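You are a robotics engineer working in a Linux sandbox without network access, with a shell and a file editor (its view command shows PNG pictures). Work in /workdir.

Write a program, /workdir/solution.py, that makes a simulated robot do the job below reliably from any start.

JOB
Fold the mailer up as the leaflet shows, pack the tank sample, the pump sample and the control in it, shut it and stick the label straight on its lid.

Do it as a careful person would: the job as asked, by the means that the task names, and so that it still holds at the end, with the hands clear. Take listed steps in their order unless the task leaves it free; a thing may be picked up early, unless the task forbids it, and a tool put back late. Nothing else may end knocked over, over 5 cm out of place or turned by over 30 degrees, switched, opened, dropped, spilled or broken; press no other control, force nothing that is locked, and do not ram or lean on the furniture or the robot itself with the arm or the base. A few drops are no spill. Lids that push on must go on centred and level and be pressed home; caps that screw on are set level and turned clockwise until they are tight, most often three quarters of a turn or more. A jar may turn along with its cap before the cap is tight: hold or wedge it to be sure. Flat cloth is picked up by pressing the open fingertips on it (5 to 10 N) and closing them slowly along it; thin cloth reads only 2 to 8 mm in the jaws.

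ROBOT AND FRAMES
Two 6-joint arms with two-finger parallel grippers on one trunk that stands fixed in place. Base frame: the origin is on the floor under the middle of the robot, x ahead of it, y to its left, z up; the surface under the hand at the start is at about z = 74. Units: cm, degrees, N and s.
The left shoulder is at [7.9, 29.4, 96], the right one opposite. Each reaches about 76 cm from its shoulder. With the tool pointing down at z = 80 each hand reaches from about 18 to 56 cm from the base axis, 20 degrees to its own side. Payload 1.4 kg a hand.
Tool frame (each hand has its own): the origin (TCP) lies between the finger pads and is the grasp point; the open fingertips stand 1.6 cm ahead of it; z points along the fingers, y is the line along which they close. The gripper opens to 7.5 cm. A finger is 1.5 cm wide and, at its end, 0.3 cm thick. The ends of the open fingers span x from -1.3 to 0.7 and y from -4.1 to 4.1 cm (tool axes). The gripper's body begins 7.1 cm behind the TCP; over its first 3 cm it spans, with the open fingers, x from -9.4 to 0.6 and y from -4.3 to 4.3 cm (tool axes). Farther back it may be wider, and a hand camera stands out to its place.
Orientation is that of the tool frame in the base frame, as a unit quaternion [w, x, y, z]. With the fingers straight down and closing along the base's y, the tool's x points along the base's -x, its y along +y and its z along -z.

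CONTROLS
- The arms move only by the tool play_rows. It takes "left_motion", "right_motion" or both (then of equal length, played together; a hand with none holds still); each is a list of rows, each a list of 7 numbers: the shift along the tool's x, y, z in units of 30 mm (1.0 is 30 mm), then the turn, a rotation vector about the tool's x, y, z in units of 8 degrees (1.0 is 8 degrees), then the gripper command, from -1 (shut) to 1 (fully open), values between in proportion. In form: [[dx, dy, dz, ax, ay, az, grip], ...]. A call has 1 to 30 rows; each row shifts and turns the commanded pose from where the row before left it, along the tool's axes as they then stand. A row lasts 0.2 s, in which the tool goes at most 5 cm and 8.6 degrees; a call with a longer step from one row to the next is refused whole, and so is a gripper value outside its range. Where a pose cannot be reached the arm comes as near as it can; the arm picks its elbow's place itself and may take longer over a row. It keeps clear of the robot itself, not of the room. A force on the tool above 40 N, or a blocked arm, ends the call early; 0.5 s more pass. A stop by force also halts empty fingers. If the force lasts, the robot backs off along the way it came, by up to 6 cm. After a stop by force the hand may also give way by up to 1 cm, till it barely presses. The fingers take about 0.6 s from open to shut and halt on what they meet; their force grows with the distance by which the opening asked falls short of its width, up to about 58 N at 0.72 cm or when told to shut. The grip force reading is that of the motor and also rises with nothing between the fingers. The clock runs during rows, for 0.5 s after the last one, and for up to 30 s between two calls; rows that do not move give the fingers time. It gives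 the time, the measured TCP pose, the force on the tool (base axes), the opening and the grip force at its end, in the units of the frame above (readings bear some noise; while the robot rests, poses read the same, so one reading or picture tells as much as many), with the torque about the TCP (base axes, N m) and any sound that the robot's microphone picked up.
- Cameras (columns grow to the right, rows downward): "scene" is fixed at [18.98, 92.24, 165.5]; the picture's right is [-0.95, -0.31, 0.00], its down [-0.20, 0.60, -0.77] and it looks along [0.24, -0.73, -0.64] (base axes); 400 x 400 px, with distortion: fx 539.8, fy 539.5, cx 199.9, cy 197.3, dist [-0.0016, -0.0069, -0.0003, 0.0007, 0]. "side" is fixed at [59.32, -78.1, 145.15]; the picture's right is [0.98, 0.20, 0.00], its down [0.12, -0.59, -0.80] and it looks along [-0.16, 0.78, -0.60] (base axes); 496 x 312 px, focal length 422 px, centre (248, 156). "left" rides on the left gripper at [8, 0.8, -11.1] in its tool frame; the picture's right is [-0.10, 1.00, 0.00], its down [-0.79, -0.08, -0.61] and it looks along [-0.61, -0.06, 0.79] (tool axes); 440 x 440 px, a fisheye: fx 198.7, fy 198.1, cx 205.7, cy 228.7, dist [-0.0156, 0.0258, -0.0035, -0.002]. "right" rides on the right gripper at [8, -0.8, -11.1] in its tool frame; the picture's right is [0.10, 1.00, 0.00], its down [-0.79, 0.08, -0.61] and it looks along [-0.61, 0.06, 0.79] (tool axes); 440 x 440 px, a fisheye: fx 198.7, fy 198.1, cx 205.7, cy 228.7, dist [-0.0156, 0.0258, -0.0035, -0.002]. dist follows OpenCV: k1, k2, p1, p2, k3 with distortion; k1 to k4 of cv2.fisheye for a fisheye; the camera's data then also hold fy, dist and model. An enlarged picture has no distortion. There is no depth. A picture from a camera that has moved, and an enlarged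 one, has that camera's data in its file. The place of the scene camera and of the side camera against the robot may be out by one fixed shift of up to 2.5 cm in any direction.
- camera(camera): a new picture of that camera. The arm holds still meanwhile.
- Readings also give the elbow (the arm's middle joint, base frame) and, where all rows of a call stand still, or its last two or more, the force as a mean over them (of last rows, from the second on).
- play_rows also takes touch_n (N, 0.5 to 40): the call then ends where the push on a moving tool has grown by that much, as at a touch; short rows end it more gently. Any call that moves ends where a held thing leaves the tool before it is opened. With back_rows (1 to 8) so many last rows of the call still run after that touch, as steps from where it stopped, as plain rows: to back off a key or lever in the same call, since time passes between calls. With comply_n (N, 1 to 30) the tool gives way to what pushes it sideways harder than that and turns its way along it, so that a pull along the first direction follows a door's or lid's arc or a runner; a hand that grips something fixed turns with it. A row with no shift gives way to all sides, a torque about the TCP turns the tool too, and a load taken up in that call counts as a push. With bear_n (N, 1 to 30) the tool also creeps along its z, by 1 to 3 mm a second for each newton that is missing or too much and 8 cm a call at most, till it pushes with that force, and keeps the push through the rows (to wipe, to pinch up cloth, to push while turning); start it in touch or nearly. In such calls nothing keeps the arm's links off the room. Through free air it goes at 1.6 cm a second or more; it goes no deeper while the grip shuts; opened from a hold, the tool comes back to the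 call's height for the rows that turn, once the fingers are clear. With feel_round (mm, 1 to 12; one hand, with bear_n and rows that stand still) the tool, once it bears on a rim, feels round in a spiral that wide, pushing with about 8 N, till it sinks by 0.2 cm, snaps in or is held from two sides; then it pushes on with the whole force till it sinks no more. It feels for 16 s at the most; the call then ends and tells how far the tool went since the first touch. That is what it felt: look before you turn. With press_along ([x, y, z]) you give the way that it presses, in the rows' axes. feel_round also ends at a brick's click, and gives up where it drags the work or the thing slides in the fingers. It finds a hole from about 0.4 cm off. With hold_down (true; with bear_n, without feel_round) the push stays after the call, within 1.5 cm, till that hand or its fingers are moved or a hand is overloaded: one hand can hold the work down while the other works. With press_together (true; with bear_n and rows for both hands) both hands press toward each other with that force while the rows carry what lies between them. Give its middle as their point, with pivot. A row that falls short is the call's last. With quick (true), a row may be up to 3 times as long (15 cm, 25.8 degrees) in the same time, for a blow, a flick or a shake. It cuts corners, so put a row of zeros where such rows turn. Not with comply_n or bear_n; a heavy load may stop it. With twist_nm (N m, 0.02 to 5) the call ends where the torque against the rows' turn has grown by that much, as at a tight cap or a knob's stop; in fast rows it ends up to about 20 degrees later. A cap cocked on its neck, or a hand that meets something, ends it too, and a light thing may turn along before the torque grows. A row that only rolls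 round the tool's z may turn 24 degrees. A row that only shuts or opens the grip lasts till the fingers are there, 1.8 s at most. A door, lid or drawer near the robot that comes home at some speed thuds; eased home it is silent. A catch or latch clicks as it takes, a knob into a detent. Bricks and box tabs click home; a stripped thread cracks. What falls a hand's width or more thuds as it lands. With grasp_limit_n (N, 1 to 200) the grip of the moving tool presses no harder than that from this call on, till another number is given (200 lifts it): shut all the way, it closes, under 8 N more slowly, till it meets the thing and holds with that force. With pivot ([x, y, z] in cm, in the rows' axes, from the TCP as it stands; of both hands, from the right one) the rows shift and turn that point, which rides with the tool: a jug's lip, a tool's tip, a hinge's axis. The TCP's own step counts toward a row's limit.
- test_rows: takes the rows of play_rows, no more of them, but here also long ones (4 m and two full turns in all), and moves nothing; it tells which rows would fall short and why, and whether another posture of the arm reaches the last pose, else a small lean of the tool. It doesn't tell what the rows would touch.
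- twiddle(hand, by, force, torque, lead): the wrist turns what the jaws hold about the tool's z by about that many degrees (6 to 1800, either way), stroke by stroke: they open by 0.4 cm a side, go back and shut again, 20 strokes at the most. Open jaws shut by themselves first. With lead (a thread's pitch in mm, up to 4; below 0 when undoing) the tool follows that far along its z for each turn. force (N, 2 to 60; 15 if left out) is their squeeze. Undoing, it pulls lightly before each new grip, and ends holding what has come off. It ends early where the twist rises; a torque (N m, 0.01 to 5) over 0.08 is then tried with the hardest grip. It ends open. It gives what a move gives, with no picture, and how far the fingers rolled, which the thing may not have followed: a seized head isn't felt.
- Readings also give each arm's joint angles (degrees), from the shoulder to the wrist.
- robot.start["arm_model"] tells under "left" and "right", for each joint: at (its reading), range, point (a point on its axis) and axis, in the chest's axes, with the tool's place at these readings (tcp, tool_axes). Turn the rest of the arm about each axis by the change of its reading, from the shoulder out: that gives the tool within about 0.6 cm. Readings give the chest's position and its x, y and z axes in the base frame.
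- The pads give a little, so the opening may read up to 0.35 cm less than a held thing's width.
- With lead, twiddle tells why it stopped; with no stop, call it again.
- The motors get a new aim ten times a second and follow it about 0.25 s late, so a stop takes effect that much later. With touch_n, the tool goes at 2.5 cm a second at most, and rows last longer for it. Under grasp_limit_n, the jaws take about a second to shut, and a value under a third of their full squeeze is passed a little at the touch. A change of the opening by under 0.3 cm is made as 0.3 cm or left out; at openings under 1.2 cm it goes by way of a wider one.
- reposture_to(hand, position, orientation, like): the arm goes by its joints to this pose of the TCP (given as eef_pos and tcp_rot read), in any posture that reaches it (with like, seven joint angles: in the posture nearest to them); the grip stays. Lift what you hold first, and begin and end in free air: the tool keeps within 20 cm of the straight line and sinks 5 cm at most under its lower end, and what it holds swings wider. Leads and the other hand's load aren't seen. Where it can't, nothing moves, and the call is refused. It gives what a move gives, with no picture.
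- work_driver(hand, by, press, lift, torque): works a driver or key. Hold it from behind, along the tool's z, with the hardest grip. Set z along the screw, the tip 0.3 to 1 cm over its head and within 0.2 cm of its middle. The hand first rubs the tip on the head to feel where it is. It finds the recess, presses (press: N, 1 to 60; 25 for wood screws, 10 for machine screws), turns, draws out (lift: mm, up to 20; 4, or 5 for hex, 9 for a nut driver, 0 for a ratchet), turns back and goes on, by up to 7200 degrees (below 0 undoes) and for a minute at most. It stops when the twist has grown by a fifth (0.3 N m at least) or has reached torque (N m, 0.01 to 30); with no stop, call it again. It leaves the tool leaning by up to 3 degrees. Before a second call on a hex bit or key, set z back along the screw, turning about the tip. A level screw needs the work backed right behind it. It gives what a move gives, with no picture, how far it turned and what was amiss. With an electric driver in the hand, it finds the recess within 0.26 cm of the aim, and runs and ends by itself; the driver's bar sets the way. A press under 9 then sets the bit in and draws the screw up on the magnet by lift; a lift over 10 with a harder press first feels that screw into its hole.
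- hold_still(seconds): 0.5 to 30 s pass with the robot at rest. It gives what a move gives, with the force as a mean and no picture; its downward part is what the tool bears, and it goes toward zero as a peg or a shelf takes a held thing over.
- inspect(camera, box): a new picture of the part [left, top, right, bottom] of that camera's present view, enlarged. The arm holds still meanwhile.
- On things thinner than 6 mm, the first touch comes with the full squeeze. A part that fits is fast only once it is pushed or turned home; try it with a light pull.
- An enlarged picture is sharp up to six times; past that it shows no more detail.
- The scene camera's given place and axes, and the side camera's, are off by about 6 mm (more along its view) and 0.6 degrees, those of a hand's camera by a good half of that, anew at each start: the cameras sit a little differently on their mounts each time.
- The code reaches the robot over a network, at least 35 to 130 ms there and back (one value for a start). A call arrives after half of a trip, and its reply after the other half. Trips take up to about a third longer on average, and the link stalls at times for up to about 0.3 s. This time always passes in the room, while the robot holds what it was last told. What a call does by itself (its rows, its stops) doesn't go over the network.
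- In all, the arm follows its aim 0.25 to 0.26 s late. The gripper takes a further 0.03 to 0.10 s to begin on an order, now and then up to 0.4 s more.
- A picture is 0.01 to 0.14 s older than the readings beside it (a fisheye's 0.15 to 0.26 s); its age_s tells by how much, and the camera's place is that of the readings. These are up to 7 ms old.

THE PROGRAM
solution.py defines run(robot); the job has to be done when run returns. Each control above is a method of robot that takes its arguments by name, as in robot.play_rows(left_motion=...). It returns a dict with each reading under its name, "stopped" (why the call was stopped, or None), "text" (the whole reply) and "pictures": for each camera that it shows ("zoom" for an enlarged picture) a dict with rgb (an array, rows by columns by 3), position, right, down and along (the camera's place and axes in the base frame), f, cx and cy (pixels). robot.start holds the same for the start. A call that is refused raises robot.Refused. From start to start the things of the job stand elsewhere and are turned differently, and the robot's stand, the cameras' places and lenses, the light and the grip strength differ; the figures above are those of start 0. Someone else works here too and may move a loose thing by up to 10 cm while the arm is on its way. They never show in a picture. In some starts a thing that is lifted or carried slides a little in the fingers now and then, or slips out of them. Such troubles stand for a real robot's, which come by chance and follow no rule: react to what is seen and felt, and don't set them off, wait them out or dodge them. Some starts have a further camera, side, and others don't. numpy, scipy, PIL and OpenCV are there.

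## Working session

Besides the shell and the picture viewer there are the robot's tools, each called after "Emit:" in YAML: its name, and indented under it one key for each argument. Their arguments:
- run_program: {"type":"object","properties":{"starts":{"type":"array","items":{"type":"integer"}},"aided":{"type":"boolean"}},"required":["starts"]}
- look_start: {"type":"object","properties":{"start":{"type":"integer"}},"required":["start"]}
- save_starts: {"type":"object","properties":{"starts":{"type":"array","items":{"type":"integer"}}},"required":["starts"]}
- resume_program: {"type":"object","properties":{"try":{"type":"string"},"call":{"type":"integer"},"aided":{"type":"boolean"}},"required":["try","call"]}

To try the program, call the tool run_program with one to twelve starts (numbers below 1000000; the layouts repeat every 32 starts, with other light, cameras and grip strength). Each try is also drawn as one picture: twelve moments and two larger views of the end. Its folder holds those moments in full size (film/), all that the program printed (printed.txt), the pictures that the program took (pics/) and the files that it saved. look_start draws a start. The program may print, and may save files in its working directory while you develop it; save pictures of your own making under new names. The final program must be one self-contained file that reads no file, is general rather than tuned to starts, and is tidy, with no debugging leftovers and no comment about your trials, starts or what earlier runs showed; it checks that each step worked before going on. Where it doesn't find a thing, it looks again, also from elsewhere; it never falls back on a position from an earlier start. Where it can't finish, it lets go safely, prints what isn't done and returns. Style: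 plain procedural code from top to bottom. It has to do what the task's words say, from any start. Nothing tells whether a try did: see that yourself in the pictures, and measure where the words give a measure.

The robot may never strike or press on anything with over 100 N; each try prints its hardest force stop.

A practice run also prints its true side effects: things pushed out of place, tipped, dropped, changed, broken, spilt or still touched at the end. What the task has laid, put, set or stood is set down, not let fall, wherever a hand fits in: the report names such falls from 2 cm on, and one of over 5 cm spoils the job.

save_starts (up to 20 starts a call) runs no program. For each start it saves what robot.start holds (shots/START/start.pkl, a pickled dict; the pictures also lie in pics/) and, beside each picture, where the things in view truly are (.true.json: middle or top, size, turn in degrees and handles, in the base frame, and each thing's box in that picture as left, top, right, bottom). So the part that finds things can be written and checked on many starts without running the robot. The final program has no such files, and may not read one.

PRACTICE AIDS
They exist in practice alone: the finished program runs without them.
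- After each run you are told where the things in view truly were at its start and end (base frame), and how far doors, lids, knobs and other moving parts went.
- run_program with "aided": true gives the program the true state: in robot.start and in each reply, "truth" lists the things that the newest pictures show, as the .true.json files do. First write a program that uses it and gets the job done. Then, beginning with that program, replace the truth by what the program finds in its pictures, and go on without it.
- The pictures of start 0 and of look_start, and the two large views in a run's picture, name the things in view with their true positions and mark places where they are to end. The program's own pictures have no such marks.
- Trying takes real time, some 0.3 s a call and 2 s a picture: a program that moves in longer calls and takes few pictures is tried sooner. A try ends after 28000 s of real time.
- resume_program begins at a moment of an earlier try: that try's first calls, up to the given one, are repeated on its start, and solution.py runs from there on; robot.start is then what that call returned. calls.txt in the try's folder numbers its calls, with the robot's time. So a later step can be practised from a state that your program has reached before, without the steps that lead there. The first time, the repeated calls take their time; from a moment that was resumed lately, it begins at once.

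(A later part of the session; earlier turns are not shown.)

```bash
cd /workdir; cat src/a_core.py src/z_run.py
```

```text
"""Fold a roll-end mailer, pack three sample jars in it, shut it and label it."""
import re
import time

import cv2
import numpy as np
from scipy.ndimage import map_coordinates
from scipy.optimize import least_squares
from scipy.spatial.transform import Rotation

HANDS = ('left', 'right')
SIDE = {'left': 1, 'right': -1}
OTHER = {'left': 'right', 'right': 'left'}
TABLE = 74.0
UP = np.array([0.0, 0.0, 1.0])
JOINTS = [0, 1, 3, 4, 5, 6]
STIFFNESS = np.array([80, 80, 80, 17, 12, 12])
OPEN, SHUT = 7.5, 0.08

# All that the program knows: readings, commanded poses, calibration and the mailer's state.
K = {}


class Trouble(Exception):
    """A step that cannot be finished."""


def need(condition, complaint):
    if not condition:
        raise Trouble(complaint)


# ---------------------------------------------------------------- geometry

def vec(*v):
    return np.array(v, float)


def unit(v):
    v = np.asarray(v, float)
    return v / np.linalg.norm(v)


def cross(a, b):
    return np.array([a[1] * b[2] - a[2] * b[1], a[2] * b[0] - a[0] * b[2], a[0] * b[1] - a[1] * b[0]])


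def turn(v):
    """Rotation matrix of a rotation vector."""
    return cv2.Rodrigues(np.asarray(v, float))[0]


def spin(axis, degrees):
    return turn(unit(axis) * np.radians(degrees))


def rotvec(R):
    v = vec(R[2, 1] - R[1, 2], R[0, 2] - R[2, 0], R[1, 0] - R[0, 1]) / 2
    s, c = np.linalg.norm(v), (np.trace(R) - 1) / 2
    if c < -0.9:
        return Rotation.from_matrix(R).as_rotvec()
    return v if s < 1e-9 else v * np.arctan2(s, c) / s


def angle_between(A, B):
    return np.degrees(np.linalg.norm(rotvec(A.T @ B)))


def wrap(degrees):
    return (degrees + 180) % 360 - 180


def sin(degrees):
    return np.sin(np.radians(degrees))


def cos(degrees):
    return np.cos(np.radians(degrees))


def tan(degrees):
    return np.tan(np.radians(degrees))


def lerp(a, b, count):
    return [tuple(np.add(a, np.subtract(b, a) * k / count)) for k in range(1, count + 1)]


def tool(fingers, camera_side):
    """Tool axes from the way the fingers point and the side that the hand camera is on."""
    z = unit(fingers)
    x = unit(np.asarray(camera_side, float) - z * np.dot(camera_side, z))
    return np.column_stack([x, cross(z, x), z])


# ---------------------------------------------------------------- arm model

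def read_arm(model, chest):
    u, _, v = np.linalg.svd(np.array(model['tool_axes']).T)
    return dict(at=np.radians(model['at'])[JOINTS], range=np.radians(model['range'])[JOINTS],
                point=np.array(model['point'])[JOINTS] + chest, axis=[unit(model['axis'][j]) for j in JOINTS],
                tcp=np.array(model['tcp']) + chest, axes=u @ v)


def forward(hand, q):
    """Nominal tool pose for joint angles, with each joint's point and axis."""
    arm = K['arm'][hand]
    R, t = np.eye(3), np.zeros(3)
    points, axes = np.empty((6, 3)), np.empty((6, 3))
    for j in range(6):
        p, a = arm['point'][j], arm['axis'][j]
        points[j], axes[j] = R @ p + t, R @ a
        Q = turn(a * (q[j] - arm['at'][j]))
        t = t + R @ (p - Q @ p)
        R = R @ Q
    return R @ arm['tcp'] + t, R @ arm['axes'], points, axes


def inverse(hand, p, R, q):
    """Joint angles for a nominal pose, and by how much (cm) they miss it."""
    limits = K['arm'][hand]['range']
    for _ in range(40):
        a, A, points, axes = forward(hand, q)
        error = np.r_[p - a, 15 * rotvec(R @ A.T)]
        if np.linalg.norm(error) < 0.02:
            break
        J = np.vstack([np.cross(axes, a - points).T, 15 * axes.T])
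        pull = J.T @ error
        J[:, (q <= limits[:, 0]) & (pull < 0) | (q >= limits[:, 1]) & (pull > 0)] = 0
        step = np.linalg.solve(J.T @ J + (0.3 + 8 * np.linalg.norm(error)) * np.eye(6), J.T @ error)
        new = np.clip(q + step * min(1, 0.4 / np.abs(step).max()), limits[:, 0], limits[:, 1])
        if np.abs(new - q).max() < 1e-4:
            break
        q = new
    return q, np.linalg.norm(error)


# An arm's error: joint offsets, shift and turn of its mount, give of the joints under their
# own weight, shift and turn of the hand camera. These are the values to expect and their spread.
ERROR_MEAN = np.r_[np.zeros(6), 0, 0, 0, 0, -0.018, 0, np.radians([0, 0.05, 0.1, 0.3, 0.15, 0]), np.zeros(6)]
ERROR_SPREAD = np.r_[np.radians([0.6, 0.9, 1.2, 4.5, 2.5, 2.5]), 1.2, 0.6, 0.4, 0.006, 0.012, 0.004,
                     np.radians([0.001, 0.05, 0.15, 0.2, 0.2, 0.001]), 0.35, 0.35, 0.4, 0.006, 0.006, 0.006]


def weight_torques(points, axes, p, R):
    masses = ((1.2, (points[1] + points[2]) / 2), (0.9, (points[2] + points[3]) / 2),
              (0.45, (points[3] + points[4]) / 2), (0.4, points[5]), (0.7, p + R @ vec(-4, 0, -10)))
    torques = np.zeros(6)
    for j in range(1, 6):
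        arm = sum(m * (c - points[j]) for m, c in masses[j - 1:])
        torques[j] = 0.0981 * (arm[0] * axes[j][1] - arm[1] * axes[j][0])
    return torques


def true_pose(hand, p, R, q, error=None):
    """Where the tool truly is when it reads (p, R) at joint angles q."""
    e = K['error'][hand] if error is None else error
    a, A, points, axes = forward(hand, q)
    b, B, _, _ = forward(hand, q + e[:6] + e[12:18] * weight_torques(points, axes, a, A))
    mount, foot = turn(e[9:12]), K['arm'][hand]['point'][0]
    return foot + e[6:9] + mount @ (b + p - a - foot), mount @ B @ A.T @ R


def reading_for(hand, p, R, q):
    """The reading at which the tool truly is at (p, R), with its joint angles and their miss."""
    (a, A, _, _), miss = forward(hand, q), 0.0
    for _ in range(4):
        b, B = true_pose(hand, a, A, q)
        if np.linalg.norm(p - b) + 0.25 * angle_between(B, R) < 0.03:
            break
        a, A = a + p - b, R @ B.T @ A
        q, miss = inverse(hand, a, A, q)
    return a, A, q, miss


def reading(hand):
    r = K['last']
    w, x, y, z = r[hand + '_tcp_rot']
    return (np.array(r[hand + '_eef_pos'], float), Rotation.from_quat([x, y, z, w]).as_matrix(),
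            np.radians(r[hand + '_joint angles'])[JOINTS])


def where(hand):
    return true_pose(hand, *reading(hand))


def width(hand):
    return K['last'][hand + '_width']


def posture(hand, p, R):
    """Joint angles at which the tool truly is at a pose, and by how much they miss it."""
    foot, best = K['arm'][hand]['point'][0], (None, np.inf)
    wrist = p + R @ vec(-4.4, 0, -24) - foot
    for pitch, roll in ((90, 0), (45, 60), (45, -60)):
        start = np.radians([-SIDE[hand] * np.degrees(np.arctan2(wrist[1], wrist[0])), 35, 100, 30, pitch, roll])
        if best[1] > 5:
            best = min(best, reading_for(hand, p, R, start)[2:], key=lambda found: found[1])
    return best


def slack(hand, p, R):
    """Degrees that the joints have left at a pose; below 0 if it is out of reach."""
    q, miss = posture(hand, p, R)
    if miss > 0.1:
        return -10 * miss
    limits = K['arm'][hand]['range']
    room = np.degrees(np.minimum(q - limits[:, 0], limits[:, 1] - q))
    return (room - [0, 0, 12, 0, 8, 0]).min()


# ---------------------------------------------------------------- moving

def call(name, **arguments):
    reply = getattr(K['robot'], name)(**arguments)
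    if 't' in reply:
        K['last'] = {key: value for key, value in reply.items() if key != 'pictures'}
    K['clicks'] += sum('click' in line for line in reply['text'].split('\n') if line.startswith('heard'))
    return reply


def begin(robot):
    start = robot.start
    K.clear()
    K.update(robot=robot, last=start, clicks=0, command={}, goal={}, push={}, trim={},
             contact={hand: vec(0, 0, 1.6) for hand in HANDS}, opening={hand: OPEN for hand in HANDS},
             arm={hand: read_arm(start['arm_model'][hand], np.array(start['chest position'])) for hand in HANDS},
             error={hand: ERROR_MEAN.copy() for hand in HANDS}, sights=[], tips={},
             pose=None, folds={}, jars={}, label=None, again=False, turning=0, holder=None, load=None, way_down=[], packed=[])
    K['cameras'] = {name: hand_view(name, picture) if name in HANDS else view_of(picture) for name, picture in start['pictures'].items()}
    K['fixed'] = {name: np.zeros(6) for name in K['cameras'] if name not in HANDS}
    for hand in HANDS:
        resume_from_reading(hand)


def resume_from_reading(hand):
    K['command'][hand] = reading(hand)
    K['goal'][hand] = where(hand)
    K['push'][hand], K['trim'][hand] = np.zeros(6), np.zeros(3)


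def give(hand, q, push):
    """The shift and turn by which the soft arm has to be sent beyond a pose to push there with a force and a moment."""
    p, R, points, axes = forward(hand, q)
    bend = (np.cross(axes, p + R @ K['contact'][hand] - points) @ push[:3] / 100 + axes @ push[3:]) / STIFFNESS
    return np.r_[bend @ np.cross(axes, p - points), bend @ axes]


def play(paths, speed=4.0, turning=8.0, rest=0, push=None, carrying=False, **options):
    """Move hands together through equally many true poses (p, R, opening or None); speeds are per row.

    A hand's push (N), one for all poses or one for each, is built up on the way and stays.
    A pose that is out of reach is left out. Returns whether the last one was reached."""
    hands, ends = list(paths), []
    rows, marks = {hand: [] for hand in hands}, {hand: [] for hand in hands}
    goal, command, opening = dict(K['goal']), dict(K['command']), dict(K['opening'])
    pushed = dict(K['push'])
    pushes = {hand: (push or {}).get(hand, pushed[hand]) for hand in hands}

    def add_row(hand, p, R, force):
        a, A, q = command[hand]
        b, B, q, _ = reading_for(hand, p + K['trim'][hand], R, q)
        beyond = give(hand, q, force)
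        shift, twist = A.T @ (b + beyond[:3] - a), np.degrees(rotvec(A.T @ turn(beyond[3:]) @ B))
        part = min(1, 4.95 / max(np.linalg.norm(shift), 1e-6), 8.55 / max(np.linalg.norm(twist), 1e-6))
        command[hand] = a + A @ shift * part, A @ turn(np.radians(twist) * part), q
        grip = float(np.clip(opening[hand] / OPEN * 2 - 1, -1, 1))
        rows[hand].append([*(shift * part / 3).tolist(), *(twist * part / 8).tolist(), grip])
        marks[hand].append((command[hand], (p, R), opening[hand], force))

    for k, stops in enumerate(zip(*paths.values())):
        count, push = 1, {hand: np.r_[force[k] if isinstance(force, list) else force, np.zeros(6)][:6] for hand, force in pushes.items()}
        for hand, (p, R, _) in zip(hands, stops):
            count = max(count, np.linalg.norm(p - goal[hand][0]) / speed, angle_between(goal[hand][1], R) / turning,
                        np.linalg.norm(push[hand] - pushed[hand]) / 5)
        count = int(np.ceil(count - 1e-6))
        for hand, (p, R, wide) in zip(hands, stops):
            a, A = goal[hand]
            opening[hand] = opening[hand] if wide is None else wide
            for f in np.arange(1, count + 1) / count:
                K['trim'][hand] = K['trim'][hand] * np.exp(-np.linalg.norm(p - a) / count / 8)
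                add_row(hand, a + (p - a) * f, A @ turn(rotvec(A.T @ R) * f), pushed[hand] + (push[hand] - pushed[hand]) * f)
            goal[hand], pushed[hand] = (p, R), push[hand]
        ends.append(len(rows[hands[0]]))
    for hand in hands:
        rows[hand] += [[0.0] * 6 + rows[hand][-1][6:]] * rest
        marks[hand] += marks[hand][-1:] * rest
    done, total = 0, len(rows[hands[0]])
    while done < total:
        reply = call('play_rows', **{hand + '_motion': rows[hand][done:done + 30] for hand in hands}, **options)
        short = re.search(r'out of reach.*?row (\d+)', reply['text'])
        folded_away = None if carrying else re.search(r'stopped in row (\d+).*held thing left', reply['text'])
        done = min(done + int((folded_away or short or (0, 30))[1]), total)
        for hand in hands:
            K['command'][hand], K['goal'][hand], K['opening'][hand], K['push'][hand] = marks[hand][done - 1]
            if (reply['stopped'] or short) and not folded_away:
                resume_from_reading(hand)
        for hand in HANDS if reply['stopped'] else hands if short else ():
            realign(hand)
        need(folded_away or not reply['stopped'], f"the {' and the '.join(hands)} hand was stopped ({reply['stopped']})")
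        if short and not folded_away:
            k = np.searchsorted(ends, done) + 1
            return k < len(ends) and play({hand: paths[hand][k:] for hand in hands}, speed, turning, rest,
                                          {hand: force[k:] if isinstance(force, list) else force for hand, force in pushes.items()}, carrying, **options)
    return True


def follow(hand, stops, push=None, **options):
    return play({hand: stops}, push=None if push is None else {hand: push}, **options)


def move(hand, p, R=None, opening=None, **options):
    return follow(hand, [(p, K['goal'][hand][1] if R is None else R, opening)], **options)


def shift(hand, by, **options):
    return move(hand, K['goal'][hand][0] + by, **options)


def set_jaws(hand, opening, rest=2, **options):
    return move(hand, K['goal'][hand][0], None, opening, rest=rest, **options)


def realign(hand):
    """After a stop only the robot knows the commanded pose. Set it anew, with the hand in free air."""
    p, R, _ = K['command'][hand]
    x, y, z, w = Rotation.from_matrix(R).as_quat().tolist()
    try:
        call('reposture_to', hand=hand, position=p.tolist(), orientation=[w, x, y, z], like=K['last'][hand + '_joint angles'])
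    except K['robot'].Refused:
        resume_from_reading(hand)


def fell_behind(hand):
    """The robot cuts a command short that would bring it too near itself. If it has, go on from where the free hand is."""
    (a, A, _), (b, B, _) = K['command'][hand], reading(hand)
    behind = not K['push'][hand].any() and (np.linalg.norm(a - b) > 1.0 or angle_between(A, B) > 2.0)
    if behind:
        resume_from_reading(hand)
        realign(hand)
    return behind


def settle(hand):
    """Take out what the joints' friction has left between a free hand and its goal, for the moves nearby."""
    miss = K['goal'][hand][0] - where(hand)[0]
    if np.linalg.norm(miss) < 0.8:
        K['trim'][hand] = K['trim'][hand] + miss


def lag(hand):
    """The shift and turn from where a hand is to its goal."""
    (p, R), (a, A) = K['goal'][hand], where(hand)
    return np.r_[p - a, rotvec(R @ A.T)]


def needed_push(hand, most):
    """The push that would bring a loaded hand to its goal, up to a force."""
    soft = np.column_stack([give(hand, K['command'][hand][2], load) for load in np.eye(6)])
    scale = vec(1, 1, 1, 0.05, 0.05, 0.05)
    A = soft * scale / scale[:, None]
    push = K['push'][hand] + scale * np.linalg.solve(A.T @ A + 1e-4 * np.eye(6), A.T @ (lag(hand) / scale))
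    return push * min(1, most / np.linalg.norm(push[:3]))


# ---------------------------------------------------------------- the job, step by step

def find_things():
    """Find the jars and the label, and choose where to work."""
    views = fixed_views() + [overview(hand) for hand in HANDS]
    K['label'] = find_label(views)
    need(K['label'] is not None, 'the label is not in view')
    card, edge = mailer_balls()[:, 0], table_edge(views)
    K['near'] = card.min() if edge is None else edge
    K['far'] = max(card.max() + 1, K['near'] + 38, 62)
    K['bare'] = bare_table(views)
    for name in JARS:
        spot = find_jar(views, name)
        if spot is None:
            search_jar(name)
        else:
            K['jars'][name] = spot
    plan_sites()


def lift_front_wall():
    """Bring the blank to where it is worked on, and pry its front wall up."""
    force, strokes, hand = 23, 0, 'right'
    for _ in range(22):
        refit(hand, front=14 if K['folds'].get('front', 0) > 1 else 0.1)
        if K['folds']['front'] > 45:
            return
        if lies_well(strokes):
            hand = best_prying(K['pose'])[1]
            make_room(moved(K['prying'][hand]['balls'], K['pose']))
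            park(OTHER[hand])
            if not attempt(pry_front_wall, hand, force):
                force = max(force - 3, 17)
        else:
            poses, room = route(K['sites']['pry'])
            make_room(K['rooms']['pry'], room)
            strokes += near_site(K['sites']['pry'], 2.5)
            attempt(drag_blank, poses)
    raise Trouble('the front wall does not come up')


def raise_back_wall():
    make_room(route(beside(K['sites']['walls'], 0, *TIPPED[:2]))[1], *(K['rooms'][stage] for stage in FOLDING))
    park('left')
    refit('right', front=6, back=3)
    tip_and_fork(K['sites']['walls'])
    check_hold(front=6, lid=4)


def stand_front_wall():
    hold_mailer('left')
    slide(K['sites']['front'])
    for force in (19, 21, 24):
        crease_front_wall(force)
        check_hold(front=8, left_front_ear=6, right_front_ear=6)
        by_outline, by_edge = K['folds']['front'], flap_angle(look('right'), 'front', range(44, 111, 2))
        K['folds']['front'] = min(by_outline, by_edge)
        if K['folds']['front'] > 81:
            return
    need(max(by_outline, by_edge) > 81, 'the front wall does not stay up')
    K['folds']['front'] = 86


def fold_ears(hand):
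    hold_mailer(OTHER[hand])
    for name, fold in ((hand + ' back ear', fold_back_ear), (hand + ' front ear', fold_front_ear)):
        for _ in range(3):
            if K['folds'].get(name, 0) < 62:
                slide(K['sites'][hand])
                fold(hand)
                check_hold([{name: angle} for angle in (-5, 10, 25, 40)])
                if fold is fold_back_ear:
                    K['folds'][name] = flap_angle(look(hand), name, range(-5, 111, 5))
        need(K['folds'][name] >= 50, f'the {name} does not stay folded')


def fold_side(hand):
    """Roll a side wall over its ears till it clicks. After a failure it is taken up from whatever state it has sprung back to."""
    parts = [hand + ' ' + part for part in ('outer', 'top', 'inner')]
    if not K['again']:
        K['clicks'] = 0
    elif K['clicks']:
        K['folds'].update(dict.fromkeys(parts, 90))
        return
    else:
        states = [dict(zip(parts, angles)) for angles in ((0, 0, 0), (20, 3, 3), (38, 4, 4), (52, 5, 5), (52, 35, 15), (50, 40, 68))]
        K['folds'].update(min(states, key=lambda state: sum(abs(state[part] - SET * K['folds'].get(part, 0)) for part in parts)))
        refit(hand, others=states, back=9, front=7, **{parts[0]: 5, parts[1]: 5, parts[2]: 6})
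    outer = K['folds'].get(parts[0], 0)
    hold_mailer(OTHER[hand])
    slide(K['sites'][hand])
    if outer > 28:
        stop = rolling_stop(hand, outer, K['folds'][parts[1]] + K['folds'][parts[2]])
        travel(hand, backed(stop, 6), backed(stop, 1), speed=3)
    else:
        raise_side(hand)
    roll_over(hand)
    seat_tab(hand)
    need(K['clicks'], f'the {hand} side wall did not click home')


def fold_right_ears():
    fold_ears('right')


def fold_right_side():
    fold_side('right')


def fold_left_ears():
    fold_ears('left')


def fold_left_side():
    fold_side('left')


def pack_jars():
    K['folds'].update(front=90, back=90)
    for _ in range(9):
        refit('left', back=3)
        put_back(K['sites']['lid'])
        name = next((name for name in JARS if name not in K['packed']), None)
        if name is None:
            return
        if name not in K['jars']:
            search_jar(name)
        if (np.abs((K['jars'][name] - K['pose'][:2]) @ frame_of(K['pose'])[1][:2, :2]) < (8, 5)).all():
            K['packed'].append(name)
            del K['jars'][name]
        else:
            pack_jar(name)
    raise Trouble('the jars do not stay in the mailer')


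def fold_right_wing():
    refit('left', back=3, lid=4)
    put_back(K['sites']['lid'])
    hold_lid('left')
    crease_wing('right')
    leave_lid('left')


def lid_is_shut():
    """Look whether the lid is shut, or how far it has sprung back."""
    states = [{'lid': lid, 'tuck': 76, 'left wing': 95} for lid in (17, 30, 42, 54, 66)]
    states += [{'lid': lid, 'tuck': tuck, 'left wing': wing} for lid in (0, 17) for tuck, wing in ((0, 0), (0, 95), (33, 95)) if K['again']]
    refit('left', others=states, lid=5)
    return K['folds']['lid'] > 84


def shut_lid():
    if K['again'] and lid_is_shut():
        return
    if K['folds'].get('tuck', 0) < 50:
        refit('right', back=2, lid=4)
        put_back(K['sites']['lid'])
        hold_lid('right')
        take_wing('left')
        break_tuck('right')
        refit('right', tuck=2)
        tilt_lid('left')
        refit('right', lid=1.5, tuck=1.5)
        take_ridge('right')
        free_wing('left')
        refit('left', lid=3)
        stand_behind('left')
    else:
        stand_behind('left')
        take_ridge('right')
    tuck_in('right')
    need(lid_is_shut(), 'the lid does not stay shut')


def stick_label():
    if not K['again'] or label_on_lid() is None:
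        park('left')
        lay_label(peel_label())
    else:
        travel('left', dab_stop(0, 0, 3))
    press_label()
    off = label_on_lid()
    need(off is not None, 'the label is not on the lid')
    print(f'The label is {np.linalg.norm(off[:2]):.1f} cm from its place and turned by {abs(off[2]):.0f} degrees.')


def back_off():
    """Set down what is held, let go and draw both hands back."""
    for hand in HANDS:
        K['contact'][hand] = vec(0, 0, 1.6)
    carrier = 'left' if K['load'] in JARS else K['holder'] or 'right'
    for hand in (OTHER[carrier], carrier):
        try:
            if hand == carrier and K['way_down'] and width(hand) > 0.1:
                follow(hand, K['way_down'], speed=1.5, push=0)
                if K['load'] in JARS and K['way_down'][-1][0][2] < TABLE + JAR_GRIP + 0.1:
                    K['jars'][K['load']] = where(hand)[0][:2]
            if not parked(hand):
                let_go(hand)
                park(hand)
        except Trouble:
            resume_from_reading(hand)
    K.update(way_down=[], load=None, holder=None)


def attempt(action, *arguments):
    """Do something, and back off if it fails. Returns whether it worked."""
    try:
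        action(*arguments)
        return True
    except Trouble as trouble:
        print(f"{action.__name__.replace('_', ' ')}: {trouble}")
        back_off()
        return False


STEPS = (calibrate_on_blank, find_things, lift_front_wall, raise_back_wall, stand_front_wall, fold_right_ears, fold_right_side,
         fold_left_ears, fold_left_side, pack_jars, fold_right_wing, shut_lid, stick_label)


def run(robot):
    begin(robot)
    for k, step in enumerate(STEPS):
        for count in range(4):
            K['again'] = count > 0
            if attempt(step):
                break
        else:
            print('Not done:', ', '.join(step.__name__.replace('_', ' ') for step in STEPS[k:]))
            return
    park(*HANDS)
```

```bash
cd /workdir; cat src/e_fold.py
```

```text
# ---------------------------------------------------------------- holding the mailer

def leaning(hand, outward, forward=0.0, camera=(0, -1, 0)):
    """Tool axes with the hand leaning out to its own side and the fingers pointing toward the lid by so many degrees."""
    return tool(way(-ACROSS[hand] * tan(outward), tan(forward), -1), way(*camera))


def upright_tool(hand, outward, forward=0.0):
    """Tool axes with the jaws closing from front to back and the camera on the hand's own side."""
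    return leaning(hand, outward, forward, (ACROSS[hand], 0, 0))


def side_tool(hand, lean, tilt=21.0, base=None):
    """Tool axes with the jaws closing across the mailer, the hand leaning out to its own side and toward the front."""
    axes = frame_of(K['pose'])[1] if base is None else base[1]
    return axes @ tool((-ACROSS[hand] * sin(lean) * cos(tilt), sin(tilt), -cos(lean) * cos(tilt)), (0, -1, 0))


def backed(stop, by, opening=None):
    """A stop drawn back along the fingers."""
    return stop[0] - by * stop[1][:, 2], stop[1], stop[2] if opening is None else opening


def aloft(pose, height, roll):
    """The base's frame when it is lifted and rolled left side up."""
    origin, axes = frame_of(pose)
    return origin + height * UP, axes @ spin((0, 1, 0), roll)


def wall_grip(fold, base=None):
    """The stop at which the right hand holds the front wall from above."""
    origin, axes = panel_frame('front', {'front': fold}, base)
    return origin + axes @ vec(5, -8.75, 0), axes @ tool((-sin(20), cos(20), 0), (1, 0, 0)), 0


# Where the fingertips take the back wall, and how steeply: on the hanging blank, and as deep as the lid's wing lets them in.
FORK, DEEP = (-7.6, 9.85, 26), (-7.45, 10.4, 22)


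def back_grip(fold, base=None, grip=DEEP):
    """The stop at which the left hand has the back wall's corner between its fingers, from the side."""
    origin, axes = panel_frame('back', {'back': fold}, base)
    return tip_at(origin + axes @ vec(*grip[:2], 0), axes @ tool((cos(grip[2]), -sin(grip[2]), 0), (0, -1, 0)), 0)


def side_grip(hand, base=None):
    """The stop at which a hand holds its finished side wall from above."""
    return tip_at(on_panel('base', 8.47 * ACROSS[hand], 0, 1.35, base=base), side_tool(hand, 0, 25, base), 0)


def note_grip(hand):
    """Keep where the holding hand is in the mailer's frame. Under a push the arm gives a little more than it reads."""
    (origin, axes), (p, R) = frame_of(K['pose']), where(hand)
    K['holder'], K['grip'] = hand, (axes.T @ (p - 0.06 * K['push'][hand][:3] - origin), axes.T @ R)


def carrying(base):
    """The stop at which the holding hand has the mailer's base at a frame."""
    origin, axes = base
    return origin + axes @ K['grip'][0], axes @ K['grip'][1], 0


# An opening at which no corner of card can get between the fingers' slides.
NARROW = 2.4


def take(hand, stop, opening, run_up):
    """Come in along the fingers and shut them on card."""
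    travel(hand, backed(stop, run_up, opening))
    follow(hand, [backed(stop, 1, opening)], speed=2)
    settle(hand)
    follow(hand, [backed(stop, 1, NARROW), backed(stop, 0, NARROW), stop], rest=3)
    need(0.08 < width(hand) < 1.4, f'the {hand} hand did not shut on card')


def let_go(hand):
    shift(hand, 0, push=0)
    set_jaws(hand, np.clip(width(hand) + 1.2, 3, OPEN), grasp_limit_n=200)
    shift(hand, -8 * K['goal'][hand][1][:, 2])
    if K['holder'] == hand:
        K['holder'] = None


def hold_mailer(hand):
    """Let a hand hold the mailer down: by the side wall on its side if that is finished, else by the back wall."""
    if K['holder'] != hand:
        finished = K['folds'].get(hand + ' outer', 0) > 80
        refit(hand, back=3 if finished else 9)
        take(hand, side_grip(hand) if finished else back_grip(K['folds']['back']), 3.5, 7)
        if not finished:
            follow(hand, [back_grip(88)])
            K['folds']['back'] = 88
        shift(hand, 0, push=-10 * UP)
        if K['holder']:
            let_go(OTHER[hand])
        note_grip(hand)


def check_hold(others=(), **doubts):
    """Look at the held mailer. It would swing about the ear's crease in a shallow hold on the back wall, so take that anew."""
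    hand = K['holder']
    refit(OTHER[hand], others=others, **doubts)
    note_grip(hand)
    p, R, _ = carrying(frame_of(K['pose']))
    if K['folds'].get(hand + ' outer', 0) < 80 and (p + 1.6 * R[:, 2] - place(DEEP[0], 0, 0)) @ way(-1, 0, 0) > 0.55:
        shift(hand, 0, push=0)
        set_jaws(hand, 1.5)
        follow(hand, [backed(back_grip(88), 0, 1.5)], speed=0.5, turning=3, rest=1)
        settle(hand)
        follow(hand, [backed(back_grip(88), 0, 1.5), back_grip(88)], rest=3)
        need(0.08 < width(hand) < 0.7, 'the left hand lost the back wall')
        shift(hand, 0, push=-10 * UP)
        K['folds']['back'] = 88
        refit(OTHER[hand])
        note_grip(hand)


def slide(pose):
    """Slide the mailer to a pose by the wall that is held."""
    hand = K['holder']
    for _ in range(2):
        if np.linalg.norm((pose - K['pose']) / (1.3, 1.5, 4.5)) > 1:
            follow(hand, [carrying(aloft(K['pose'], 0.3, 0))], push=0)
            follow(hand, [carrying(aloft(each, 0.3, 0)) for each in route(pose)[0]], speed=2, turning=5, carrying=True)
            follow(hand, [carrying(frame_of(pose))], push=-10 * UP, rest=1)
            K['pose'] = pose
            check_hold()


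def near_site(site, tolerance=1.0):
    return np.linalg.norm((K['pose'] - site) / (2.2, 3, 7)) < tolerance


def put_back(site):
    """Slide the open box back to a site if it has got away from there."""
    if not near_site(site):
        make_room(K['rooms']['lid'], mailer_balls(frame_of((K['pose'] + site) / 2)))
        hold_mailer('left')
        slide(site)
        let_go('left')
        refit('left', back=3)


# ---------------------------------------------------------------- front and back wall

# Rows for which a crease is kept folded so that it takes its set, and the share of the angle that then stays.
DWELL, SET = 24, 0.585


def pry_stops(hand, start):
    """Stops at which the rear fingertip pins the base, and the front one comes down, takes the wall's edge and lifts it."""
    inset, side = min(2.0, 7.1 - 5.72 * cos(start)), ACROSS[hand]
    pin = place(3.5 * side, inset - 5.15, CARD)

    def stop(rock, opening):
        return tip_at(pin, tool(way(0, -sin(rock - 2.3), -cos(rock - 2.3)), way(side, 0, 0)), opening, -side)

    edges = [vec(inset + 5.72 * cos(fold), 5.72 * sin(fold)) for fold in np.linspace(start, start + (24 if start < 4 else 46), 7)]
    rocks = [np.degrees(np.arctan2(edge[1], edge[0]) - np.arctan2(edges[0][1], edges[0][0])) for edge in edges]
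    return [stop(0, OPEN)] + [stop(rock, edge @ vec(cos(rock), sin(rock))) for rock, edge in zip(rocks, edges)]


def pry_front_wall(hand, force):
    """One fingertip pins the base, the other one takes the wall's edge and lifts it by rocking the hand."""
    start, rear = max(0, K['folds'].get('front', 0.0)), -ACROSS[hand]
    (p, R, _), *rocking = pry_stops(hand, start)
    travel(hand, (p + 5 * UP, R, OPEN), (p + 1.5 * UP, R, OPEN))
    move(hand, p + 0.7 * UP, speed=0.4)
    settle(hand)
    K['contact'][hand] = vec(0, rear * (1.5 if start < 4 else 3.5), 1.6)
    follow(hand, [(p, R, OPEN)] * 2, speed=0.4, push=-16 * UP)
    follow(hand, [backed(rocking[0], 0, 0)], grasp_limit_n=12, rest=1)
    K['contact'][hand] = vec(0, rear * 3.3, 1.6)
    K['folds']['front'] = np.interp(start, (0, 5, 18, 26, 45), (6, 16, 30, 50, 62))
    follow(hand, [backed(stop, 0, 0) for stop in rocking[1:]], push=-force * UP, turning=4)
    p, R = where(hand)
    pin = p + R @ vec(0, rear * width(hand) / 2, 1.6)
    follow(hand, [tip_at(pin + 0.4 * UP, R, opening, rear) for opening in np.linspace(width(hand), OPEN, 4)[1:]]
           + [tip_at(pin + 9 * UP, rocking[0][1], OPEN, rear)], push=0, rest=1, grasp_limit_n=200)
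    K['contact'][hand] = vec(0, 0, 1.6)


# The blank on its way from tipped up to set down: shift toward the lid, turn, roll, front wall, back wall.
TIPPED, NEARLY, DOWN = (-3, 31, 26, 68, 0), (-1, 10, 10, 75, 50), (0, 0, 0, 75, 80)


def tipping(site, shift_, yaw, roll, front, back, droop=0.0):
    """The base's frame, the folds and the stops of both hands at a moment of raising the walls.

    The blank hangs down from the front crease by the droop, and its lowest corner just clears the table."""
    origin, axes = aloft(beside(site, 0, shift_, yaw), 20.9 * sin(roll) + 9 * sin(droop), roll)
    drooped = axes @ spin((1, 0, 0), -droop)
    base = origin + (drooped - axes) @ vec(0, 5.15, 0), drooped
    return base, {'front': front - droop, 'back': back}, {'right': wall_grip(front - droop, base), 'left': back_grip(back, base, FORK)}


def tip_and_fork(site):
    """Tip the blank up by its front wall, take the back wall from the side and fold it well over. That hand keeps its hold."""
    fold, front = K['folds']['front'] + 8, TIPPED[3]
    (p, R, _), up = wall_grip(fold), panel_frame('front', {'front': fold})[1] @ vec(0, -1, 0)
    travel('right', (p + 4.5 * up, R, 3.5))
    move('right', p + 0.5 * up, speed=1.5)
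    settle('right')
    follow('right', [(p, R, 3.5), (p, R, 0)], rest=2)
    need(width('right') > 0.08, 'the right hand missed the front wall')
    tipped = (*TIPPED, front - np.interp(K['folds']['front'], (40, 49, 53, 63), (40, 49, 51.7, 56.6)))
    stops = [tipping(site, *TIPPED[:2], part ** 2 * TIPPED[2], front, 0, part * tipped[-1])[2] for part in (0.25, 0.5, 0.75, 1)]
    K['way_down'] = [stop['right'] for stop in stops[::-1]]
    poses = route(beside(site, 0, *TIPPED[:2]))[0]
    follow('right', [wall_grip(front)] + [wall_grip(front, aloft(pose, 0.5, 0)) for pose in poses] + K['way_down'][::-1],
           speed=1.5, turning=4, rest=1, carrying=True)
    K['pose'] = poses[-1]
    need(width('right') > 0.08 and np.linalg.norm(lag('right')[:3]) < 1.3, 'the blank did not come along freely')
    settle('right')
    shift('right', 0)
    fork = stops[-1]['left']
    p, R, _ = backed(fork, 8.5)
    travel('left', (p + 6 * UP, R, 6), (p, R, 6))
    PROBE(tipping(site, *tipped))
    follow('left', [backed(fork, 1.2, opening) for opening in (6, 4, NARROW, NARROW)] + [backed(fork, 0, NARROW)] * 2 + [fork], speed=2, rest=3)
    need(0.08 < width('left') < 0.7, 'the left hand missed the back wall')
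    stops = [tipping(site, *moment)[2] for moment in lerp(tipped, (*NEARLY, 0), 4) + lerp(NEARLY, DOWN, 3)]
    play({hand: [stop[hand] for stop in stops] for hand in HANDS}, speed=2, turning=6, rest=1)
    K.update(pose=site, way_down=[])
    p, R, _ = backed(stops[-1]['right'], 6)
    follow('right', [backed(stops[-1]['right'], 0, 3)] * 2 + [(p, R, 3), (p + way(14, 0, 5), R, 3)])
    follow('left', [back_grip(fold, grip=FORK) for fold in (95, 115, 130)], push=5 * way(0, -0.5, -1), turning=6, rest=DWELL)
    follow('left', [back_grip(fold, grip=FORK) for fold in (115, 100, 88)], push=-8 * UP, turning=6)
    K['folds'].update(front=K['folds']['front'] + 3, back=88)
    note_grip('left')


# Points on the lower part of a finger, from its pad outward, in the tool frame.
FINGER_END = np.array([(x, y, 1.6 - up) for up in np.arange(0, 4.1, 0.25) for x, y in (
    (0.65, 0), (-0.55 - 0.86 * up, 0), (0.65, 0.2 + 0.186 * up + 0.24 * max(up - 2.85, 0)), (-0.55 - 0.86 * up, 0.2 + 0.07 * up))])


def touching(name, x, y, R, folds, fingers=(1, -1)):
    """Where the fingertips are when the given fingers, with their tips over a point of a panel, just touch its outside."""
    origin, axes = panel_frame(name, folds)
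    tip = origin + axes @ vec(x, y, 0)
    points = (tip + np.vstack([FINGER_END * (1, f, 1) - (0, 0, 1.6) for f in fingers]) @ R.T - origin) @ axes
    outline = np.float32(PANELS[name][3])
    depth = max(z for u, v, z in points if cv2.pointPolygonTest(outline, (u, v), False) >= 0)
    return tip - (depth + CARD / 2) * axes[:, 2]


def sweep(hand, name, stop_at, fold, end, most, rest=0):
    """Push a flap round its crease, no faster than the soft arm follows, while the holding hand takes up the push."""
    other, outward = OTHER[hand], PANELS[name][2]
    crease = panel_frame(name)[1] @ vec(outward[1], -outward[0], 0)
    for _ in range(int((end - fold) / 10) + 4):
        behind = 15 * lag(hand)[:3] @ panel_frame(name, {name: fold})[1][:, 2]
        if fold == end and behind < 5:
            break
        ahead = min(np.clip(24 - behind, 5, 18), end - fold)
        fold = min(fold + ahead + 1e-6, end)
        stop, push = stop_at(fold), needed_push(hand, most * np.interp(fold, (70, 110), (0.4, 1)))
        push[:3] = spin(crease, ahead) @ push[:3]
        level, arm = push[:3] * (1, 1, 0), (stop[0] - K['goal'][other][0]) / 100
        brace = np.r_[K['push'][other][2] * UP - 0.5 * level, -0.5 * cross(arm, level)[2] * UP]
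        play({hand: [stop], other: [(*K['goal'][other], None)]}, push={hand: push, other: brace}, speed=0.8)
    if rest:
        shift(hand, 0, rest=rest)
    K['folds'][name] = SET * end


def ease_off(hand, stops, speed=1.0):
    """Let a flap come back slowly along stops."""
    other = OTHER[hand]
    play({hand: stops, other: [(*K['goal'][other], None)] * len(stops)}, push={hand: 0, other: K['push'][other][2] * UP}, speed=speed)


def front_wall_stop(fold):
    R = upright_tool('right', 15, np.interp(fold, (90, 150), (24, 12)))
    return tip_at(touching('front', 0, -10, R, {'front': fold}), R)


def crease_front_wall(force):
    """Press the front wall down toward the base with the shut fingers, so that it will stand upright by itself."""
    start = K['folds']['front'] - 15
    travel('right', backed(front_wall_stop(start), 5), front_wall_stop(start), speed=3)
    sweep('right', 'front', front_wall_stop, start, 158, force, DWELL)
    ease_off('right', [front_wall_stop(fold) for fold in (140, 120, 100, 90, 80, 70)])
    follow('right', [backed(front_wall_stop(70), 7)], rest=1)


# ---------------------------------------------------------------- ears and side walls

def back_ear_stop(hand, fold):
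    name, R = hand + ' back ear', side_tool(hand, 45, np.interp(fold, (30, 140), (6, 39)))
    return tip_at(touching(name, ACROSS[hand] * 12.1, 7.4, R, {name: fold, 'back': 88}), R)


def front_ear_stop(hand, fold, backing):
    """The rear finger is low on the ear, so that the wall stays up. Past 50 degrees the other one goes in front of the wall."""
    name, R = hand + ' front ear', upright_tool(hand, np.interp(fold, (0, 30, 90, 140), (36, 45, 45, 31)), np.interp(fold, (50, 100), (20, 0)))
    rear = 1 if R[:, 1] @ way(0, 1, 0) > 0 else -1
    tip = touching(name, ACROSS[hand] * np.interp(fold, (20, 80, 140), (12.4, 11.2, 11.7)), -6.8, R, {name: fold, 'front': 87}, (rear,))
    return tip_at(tip, R, max(SHUT, (tip - place(0, -backing, 0)) @ way(0, 1, 0) * np.interp(fold, (75, 100), (0, 1))), rear)


def fold_back_ear(hand):
    """Sweep the ear round with the shut fingers till it lies near its wall, and hold it there a moment."""
    start = K['folds'].get(hand + ' back ear', 0) - 25
    stop = back_ear_stop(hand, start)
    travel(hand, backed(stop, 5), stop, speed=3)
    sweep(hand, hand + ' back ear', lambda fold: back_ear_stop(hand, fold), start, 148, 8, DWELL)
    ease_off(hand, [back_ear_stop(hand, fold) for fold in (135, 115, 95, 78, 62)])
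    follow(hand, [backed(back_ear_stop(hand, 62), 7)], rest=1)


def ear_grip(fold, opening):
    """The stop at which the right hand has its front ear between the fingers, from above."""
    origin, axes = panel_frame('right front ear', {'right front ear': fold, 'front': 86})
    return tip_at(origin + axes @ vec(11.8, -8.1, 0), axes @ tool((0, 1, 0), (1, 0, 0)), opening)


def break_front_ear():
    """A crease is stiff till it has been folded once, too stiff for the loose wall to stand a push. So take the ear and bend it."""
    start = K['folds'].get('right front ear', 0)
    take('right', ear_grip(start, 0), 3.5, 5)
    follow('right', [ear_grip(fold, 0) for fold in np.linspace(start, 50, 5)[1:]], turning=6, rest=6)
    follow('right', [ear_grip(38, 0), ear_grip(26, 0), ear_grip(26, 3), ear_grip(26, 3), backed(ear_grip(26, 3), 5)], speed=2)
    K['folds']['right front ear'] = 26


def fold_front_ear(hand):
    """Sweep the ear round with one finger and pinch it toward its wall, which that stands upright."""
    if hand == 'right' and K['folds'].get('right front ear', 0) < 20:
        break_front_ear()
    start, inward = min(K['folds'].get(hand + ' front ear', 0) - 35, 20), way(-ACROSS[hand], 0, 0)
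    stop = front_ear_stop(hand, start, 7)
    travel(hand, backed(stop, 5), stop, speed=3)
    follow(hand, [front_ear_stop(hand, fold, 7) for fold in np.linspace(start, 50, 5)[1:]], speed=1, push=inward + way(0, 0.5, 0))
    follow(hand, [front_ear_stop(hand, fold, 7) for fold in (62, 75, 88, 100)], speed=1, push=2 * inward, rest=1)
    follow(hand, [front_ear_stop(hand, *step) for step in lerp((100, 7), (146, 5.2), 4)], speed=0.7, rest=DWELL, push=1.5 * inward)
    follow(hand, [front_ear_stop(hand, *step) for step in lerp((146, 5.2), (110, 5.2), 2) + lerp((110, 5.2), (100, 7), 3)], speed=0.4, push=0)
    p, R, wide = front_ear_stop(hand, 100, 7)
    away = backed((p - 2 * inward, R, wide), 8)
    follow(hand, [(p - 2 * inward, R, wide), away, (away[0] - 3 * inward + way(0, 6, 0), R, wide)], rest=1)
    K['folds'][hand + ' front ear'] = SET * 146


def lifted(hand, part):
    """The base's frame when it is so far on the way up, with the hand's side higher."""
    return aloft(K['pose'], 10 * part, -10 * part * ACROSS[hand])


def side_stop(hand, lift, outer, over, a, b, lean=None, opening=None, spare=0.0):
    """The stop at which the fingertips lie on the inner and the outer side wall, a and b from the strip between them."""
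    side, base = ACROSS[hand], lifted(hand, lift)
    folds = {hand + ' outer': outer, hand + ' top': over / 2, hand + ' inner': over / 2}
    upper = on_panel(hand + ' inner', side * (15.24 + a), 0, -CARD / 2 - spare, folds, base)
    chord = (upper - on_panel(hand + ' outer', side * (14.6 - b), 0, -CARD / 2, folds, base)) @ base[1]
    lean = np.degrees(np.arctan2(chord[2], -side * chord[0])) if lean is None else lean
    R = side_tool(hand, lean, np.interp(over, (20, 110), (21, 33)), base)
    finger = 1 if R[:, 1] @ base[1] @ vec(-side * cos(lean), 0, sin(lean)) > 0 else -1
    return tip_at(upper, R, np.linalg.norm(chord) if opening is None else opening, finger)


# Moments of raising a side wall, as values for side_stop.
OUTSIDE, UNDER, TOUCH = (1, 0, 0, 8, 0, 60, 1, 5.0), (1, 0, 0, 3.6, 0, 60, 5, 4.8), (0.6, 10, 6, 3.8, 0, 58, 5, 0.2)
HALF, LEVEL = (0.25, 42, 12, 4, 0, 55, 5, 0.2), (0, 65, 12, 4, 0, 53, 5, 0.2)


def raise_side(hand):
    """Lift the mailer, get the upper finger under the side's flat strip and set the mailer down, so that the strip folds up."""
    other = OTHER[hand]
    p, R, _ = side_stop(hand, *OUTSIDE)
    travel(hand, (p + 3 * UP, R, 1))
    K['way_down'] = [carrying(frame_of(K['pose']))]
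    follow(other, [carrying(aloft(K['pose'], 1.5, 0)), carrying(lifted(hand, 1))], push=0, turning=3, speed=1.5, rest=1, carrying=True)
    need(np.linalg.norm(where(other)[0] - carrying(lifted(hand, 1))[0]) < 2.5, f'the {other} hand cannot lift the mailer here')
    follow(hand, [side_stop(hand, *moment) for moment in (OUTSIDE, (*UNDER[:6], 1, UNDER[7]), UNDER)], speed=2)
    steps = lerp(UNDER, TOUCH, 2) + lerp(TOUCH, HALF, 3) + lerp(HALF, LEVEL, 2)
    play({hand: [side_stop(hand, *step) for step in steps], other: [carrying(lifted(hand, step[0])) for step in steps]}, speed=1.2)
    shift(other, 0, push=-10 * UP)
    K['way_down'] = []
    K['folds'].update({hand + ' outer': 65, hand + ' top': 6, hand + ' inner': 6})


def rolling_stop(hand, outer, over):
    return side_stop(hand, 0, outer, over, 4, 0, np.interp(over, (10, 50, 90), (55, 52, 45)), np.interp(over, (10, 25), (5, 5.4)), 0.15)


def roll_over(hand):
    """Stand the side wall up and turn its inner half over with the upper finger, whose pad presses the strip between them flat."""
    side, outer, over = ACROSS[hand], K['folds'][hand + ' outer'], max(10, K['folds'][hand + ' top'] + K['folds'][hand + ' inner'])
    follow(hand, [rolling_stop(hand, *step) for step in lerp((outer, over), (88, min(over, 90)), 2)], speed=1.2, push=2 * way(-side, 0, 0))
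    overs = [each for each in (23, 37, 50, 50, 63, 77) if each > over] + [90, 90]
    follow(hand, [rolling_stop(hand, 90, each) for each in overs], speed=1, push=[4 * way(-side * cos(each), 0, -sin(each)) for each in overs])
    edge = side_stop(hand, 0, 90, 115, 1.8, 4)
    follow(hand, [side_stop(hand, 0, 90, 100, 3, 2.5), edge, edge], speed=1, turning=4, push=[-4 * UP, -4 * UP, -17 * UP], rest=12)
    overs = (122, 130, 138, 146, 155, 155, 163, 171)
    follow(hand, [edge] + [side_stop(hand, 0, 90, each, 4, 3.8) for each in overs] + [wall_squeeze(hand, -7)], speed=1, turning=4,
           push=[-4 * UP] + [-(3 + 3 * sin(each)) * UP for each in (*overs, 180)], rest=1)
    K['folds'].update({hand + ' ' + part: 90 for part in ('outer', 'top', 'inner', 'front ear', 'back ear')})


def wall_squeeze(hand, lean, opening=1.1):
    """The stop at which the fingers are astride the double wall."""
    return side_stop(hand, 0, 90, 180, 4, 3.8, lean, opening)


def seat_tab(hand):
    """Squeeze the double wall and roll the hand inward, which draws the inner half down with its tab into the slot."""
    set_jaws(hand, 0, grasp_limit_n=30, rest=4)
    if hand == 'left':
        let_go('right')
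        park('right')
    follow(hand, [wall_squeeze(hand, lean, 0) for lean in (-12, -22, -22, -22, -12)], push=-10 * UP, turning=3)
    follow(hand, [wall_squeeze(hand, -4, 0)], push=0, turning=3)
    let_go(hand)
```

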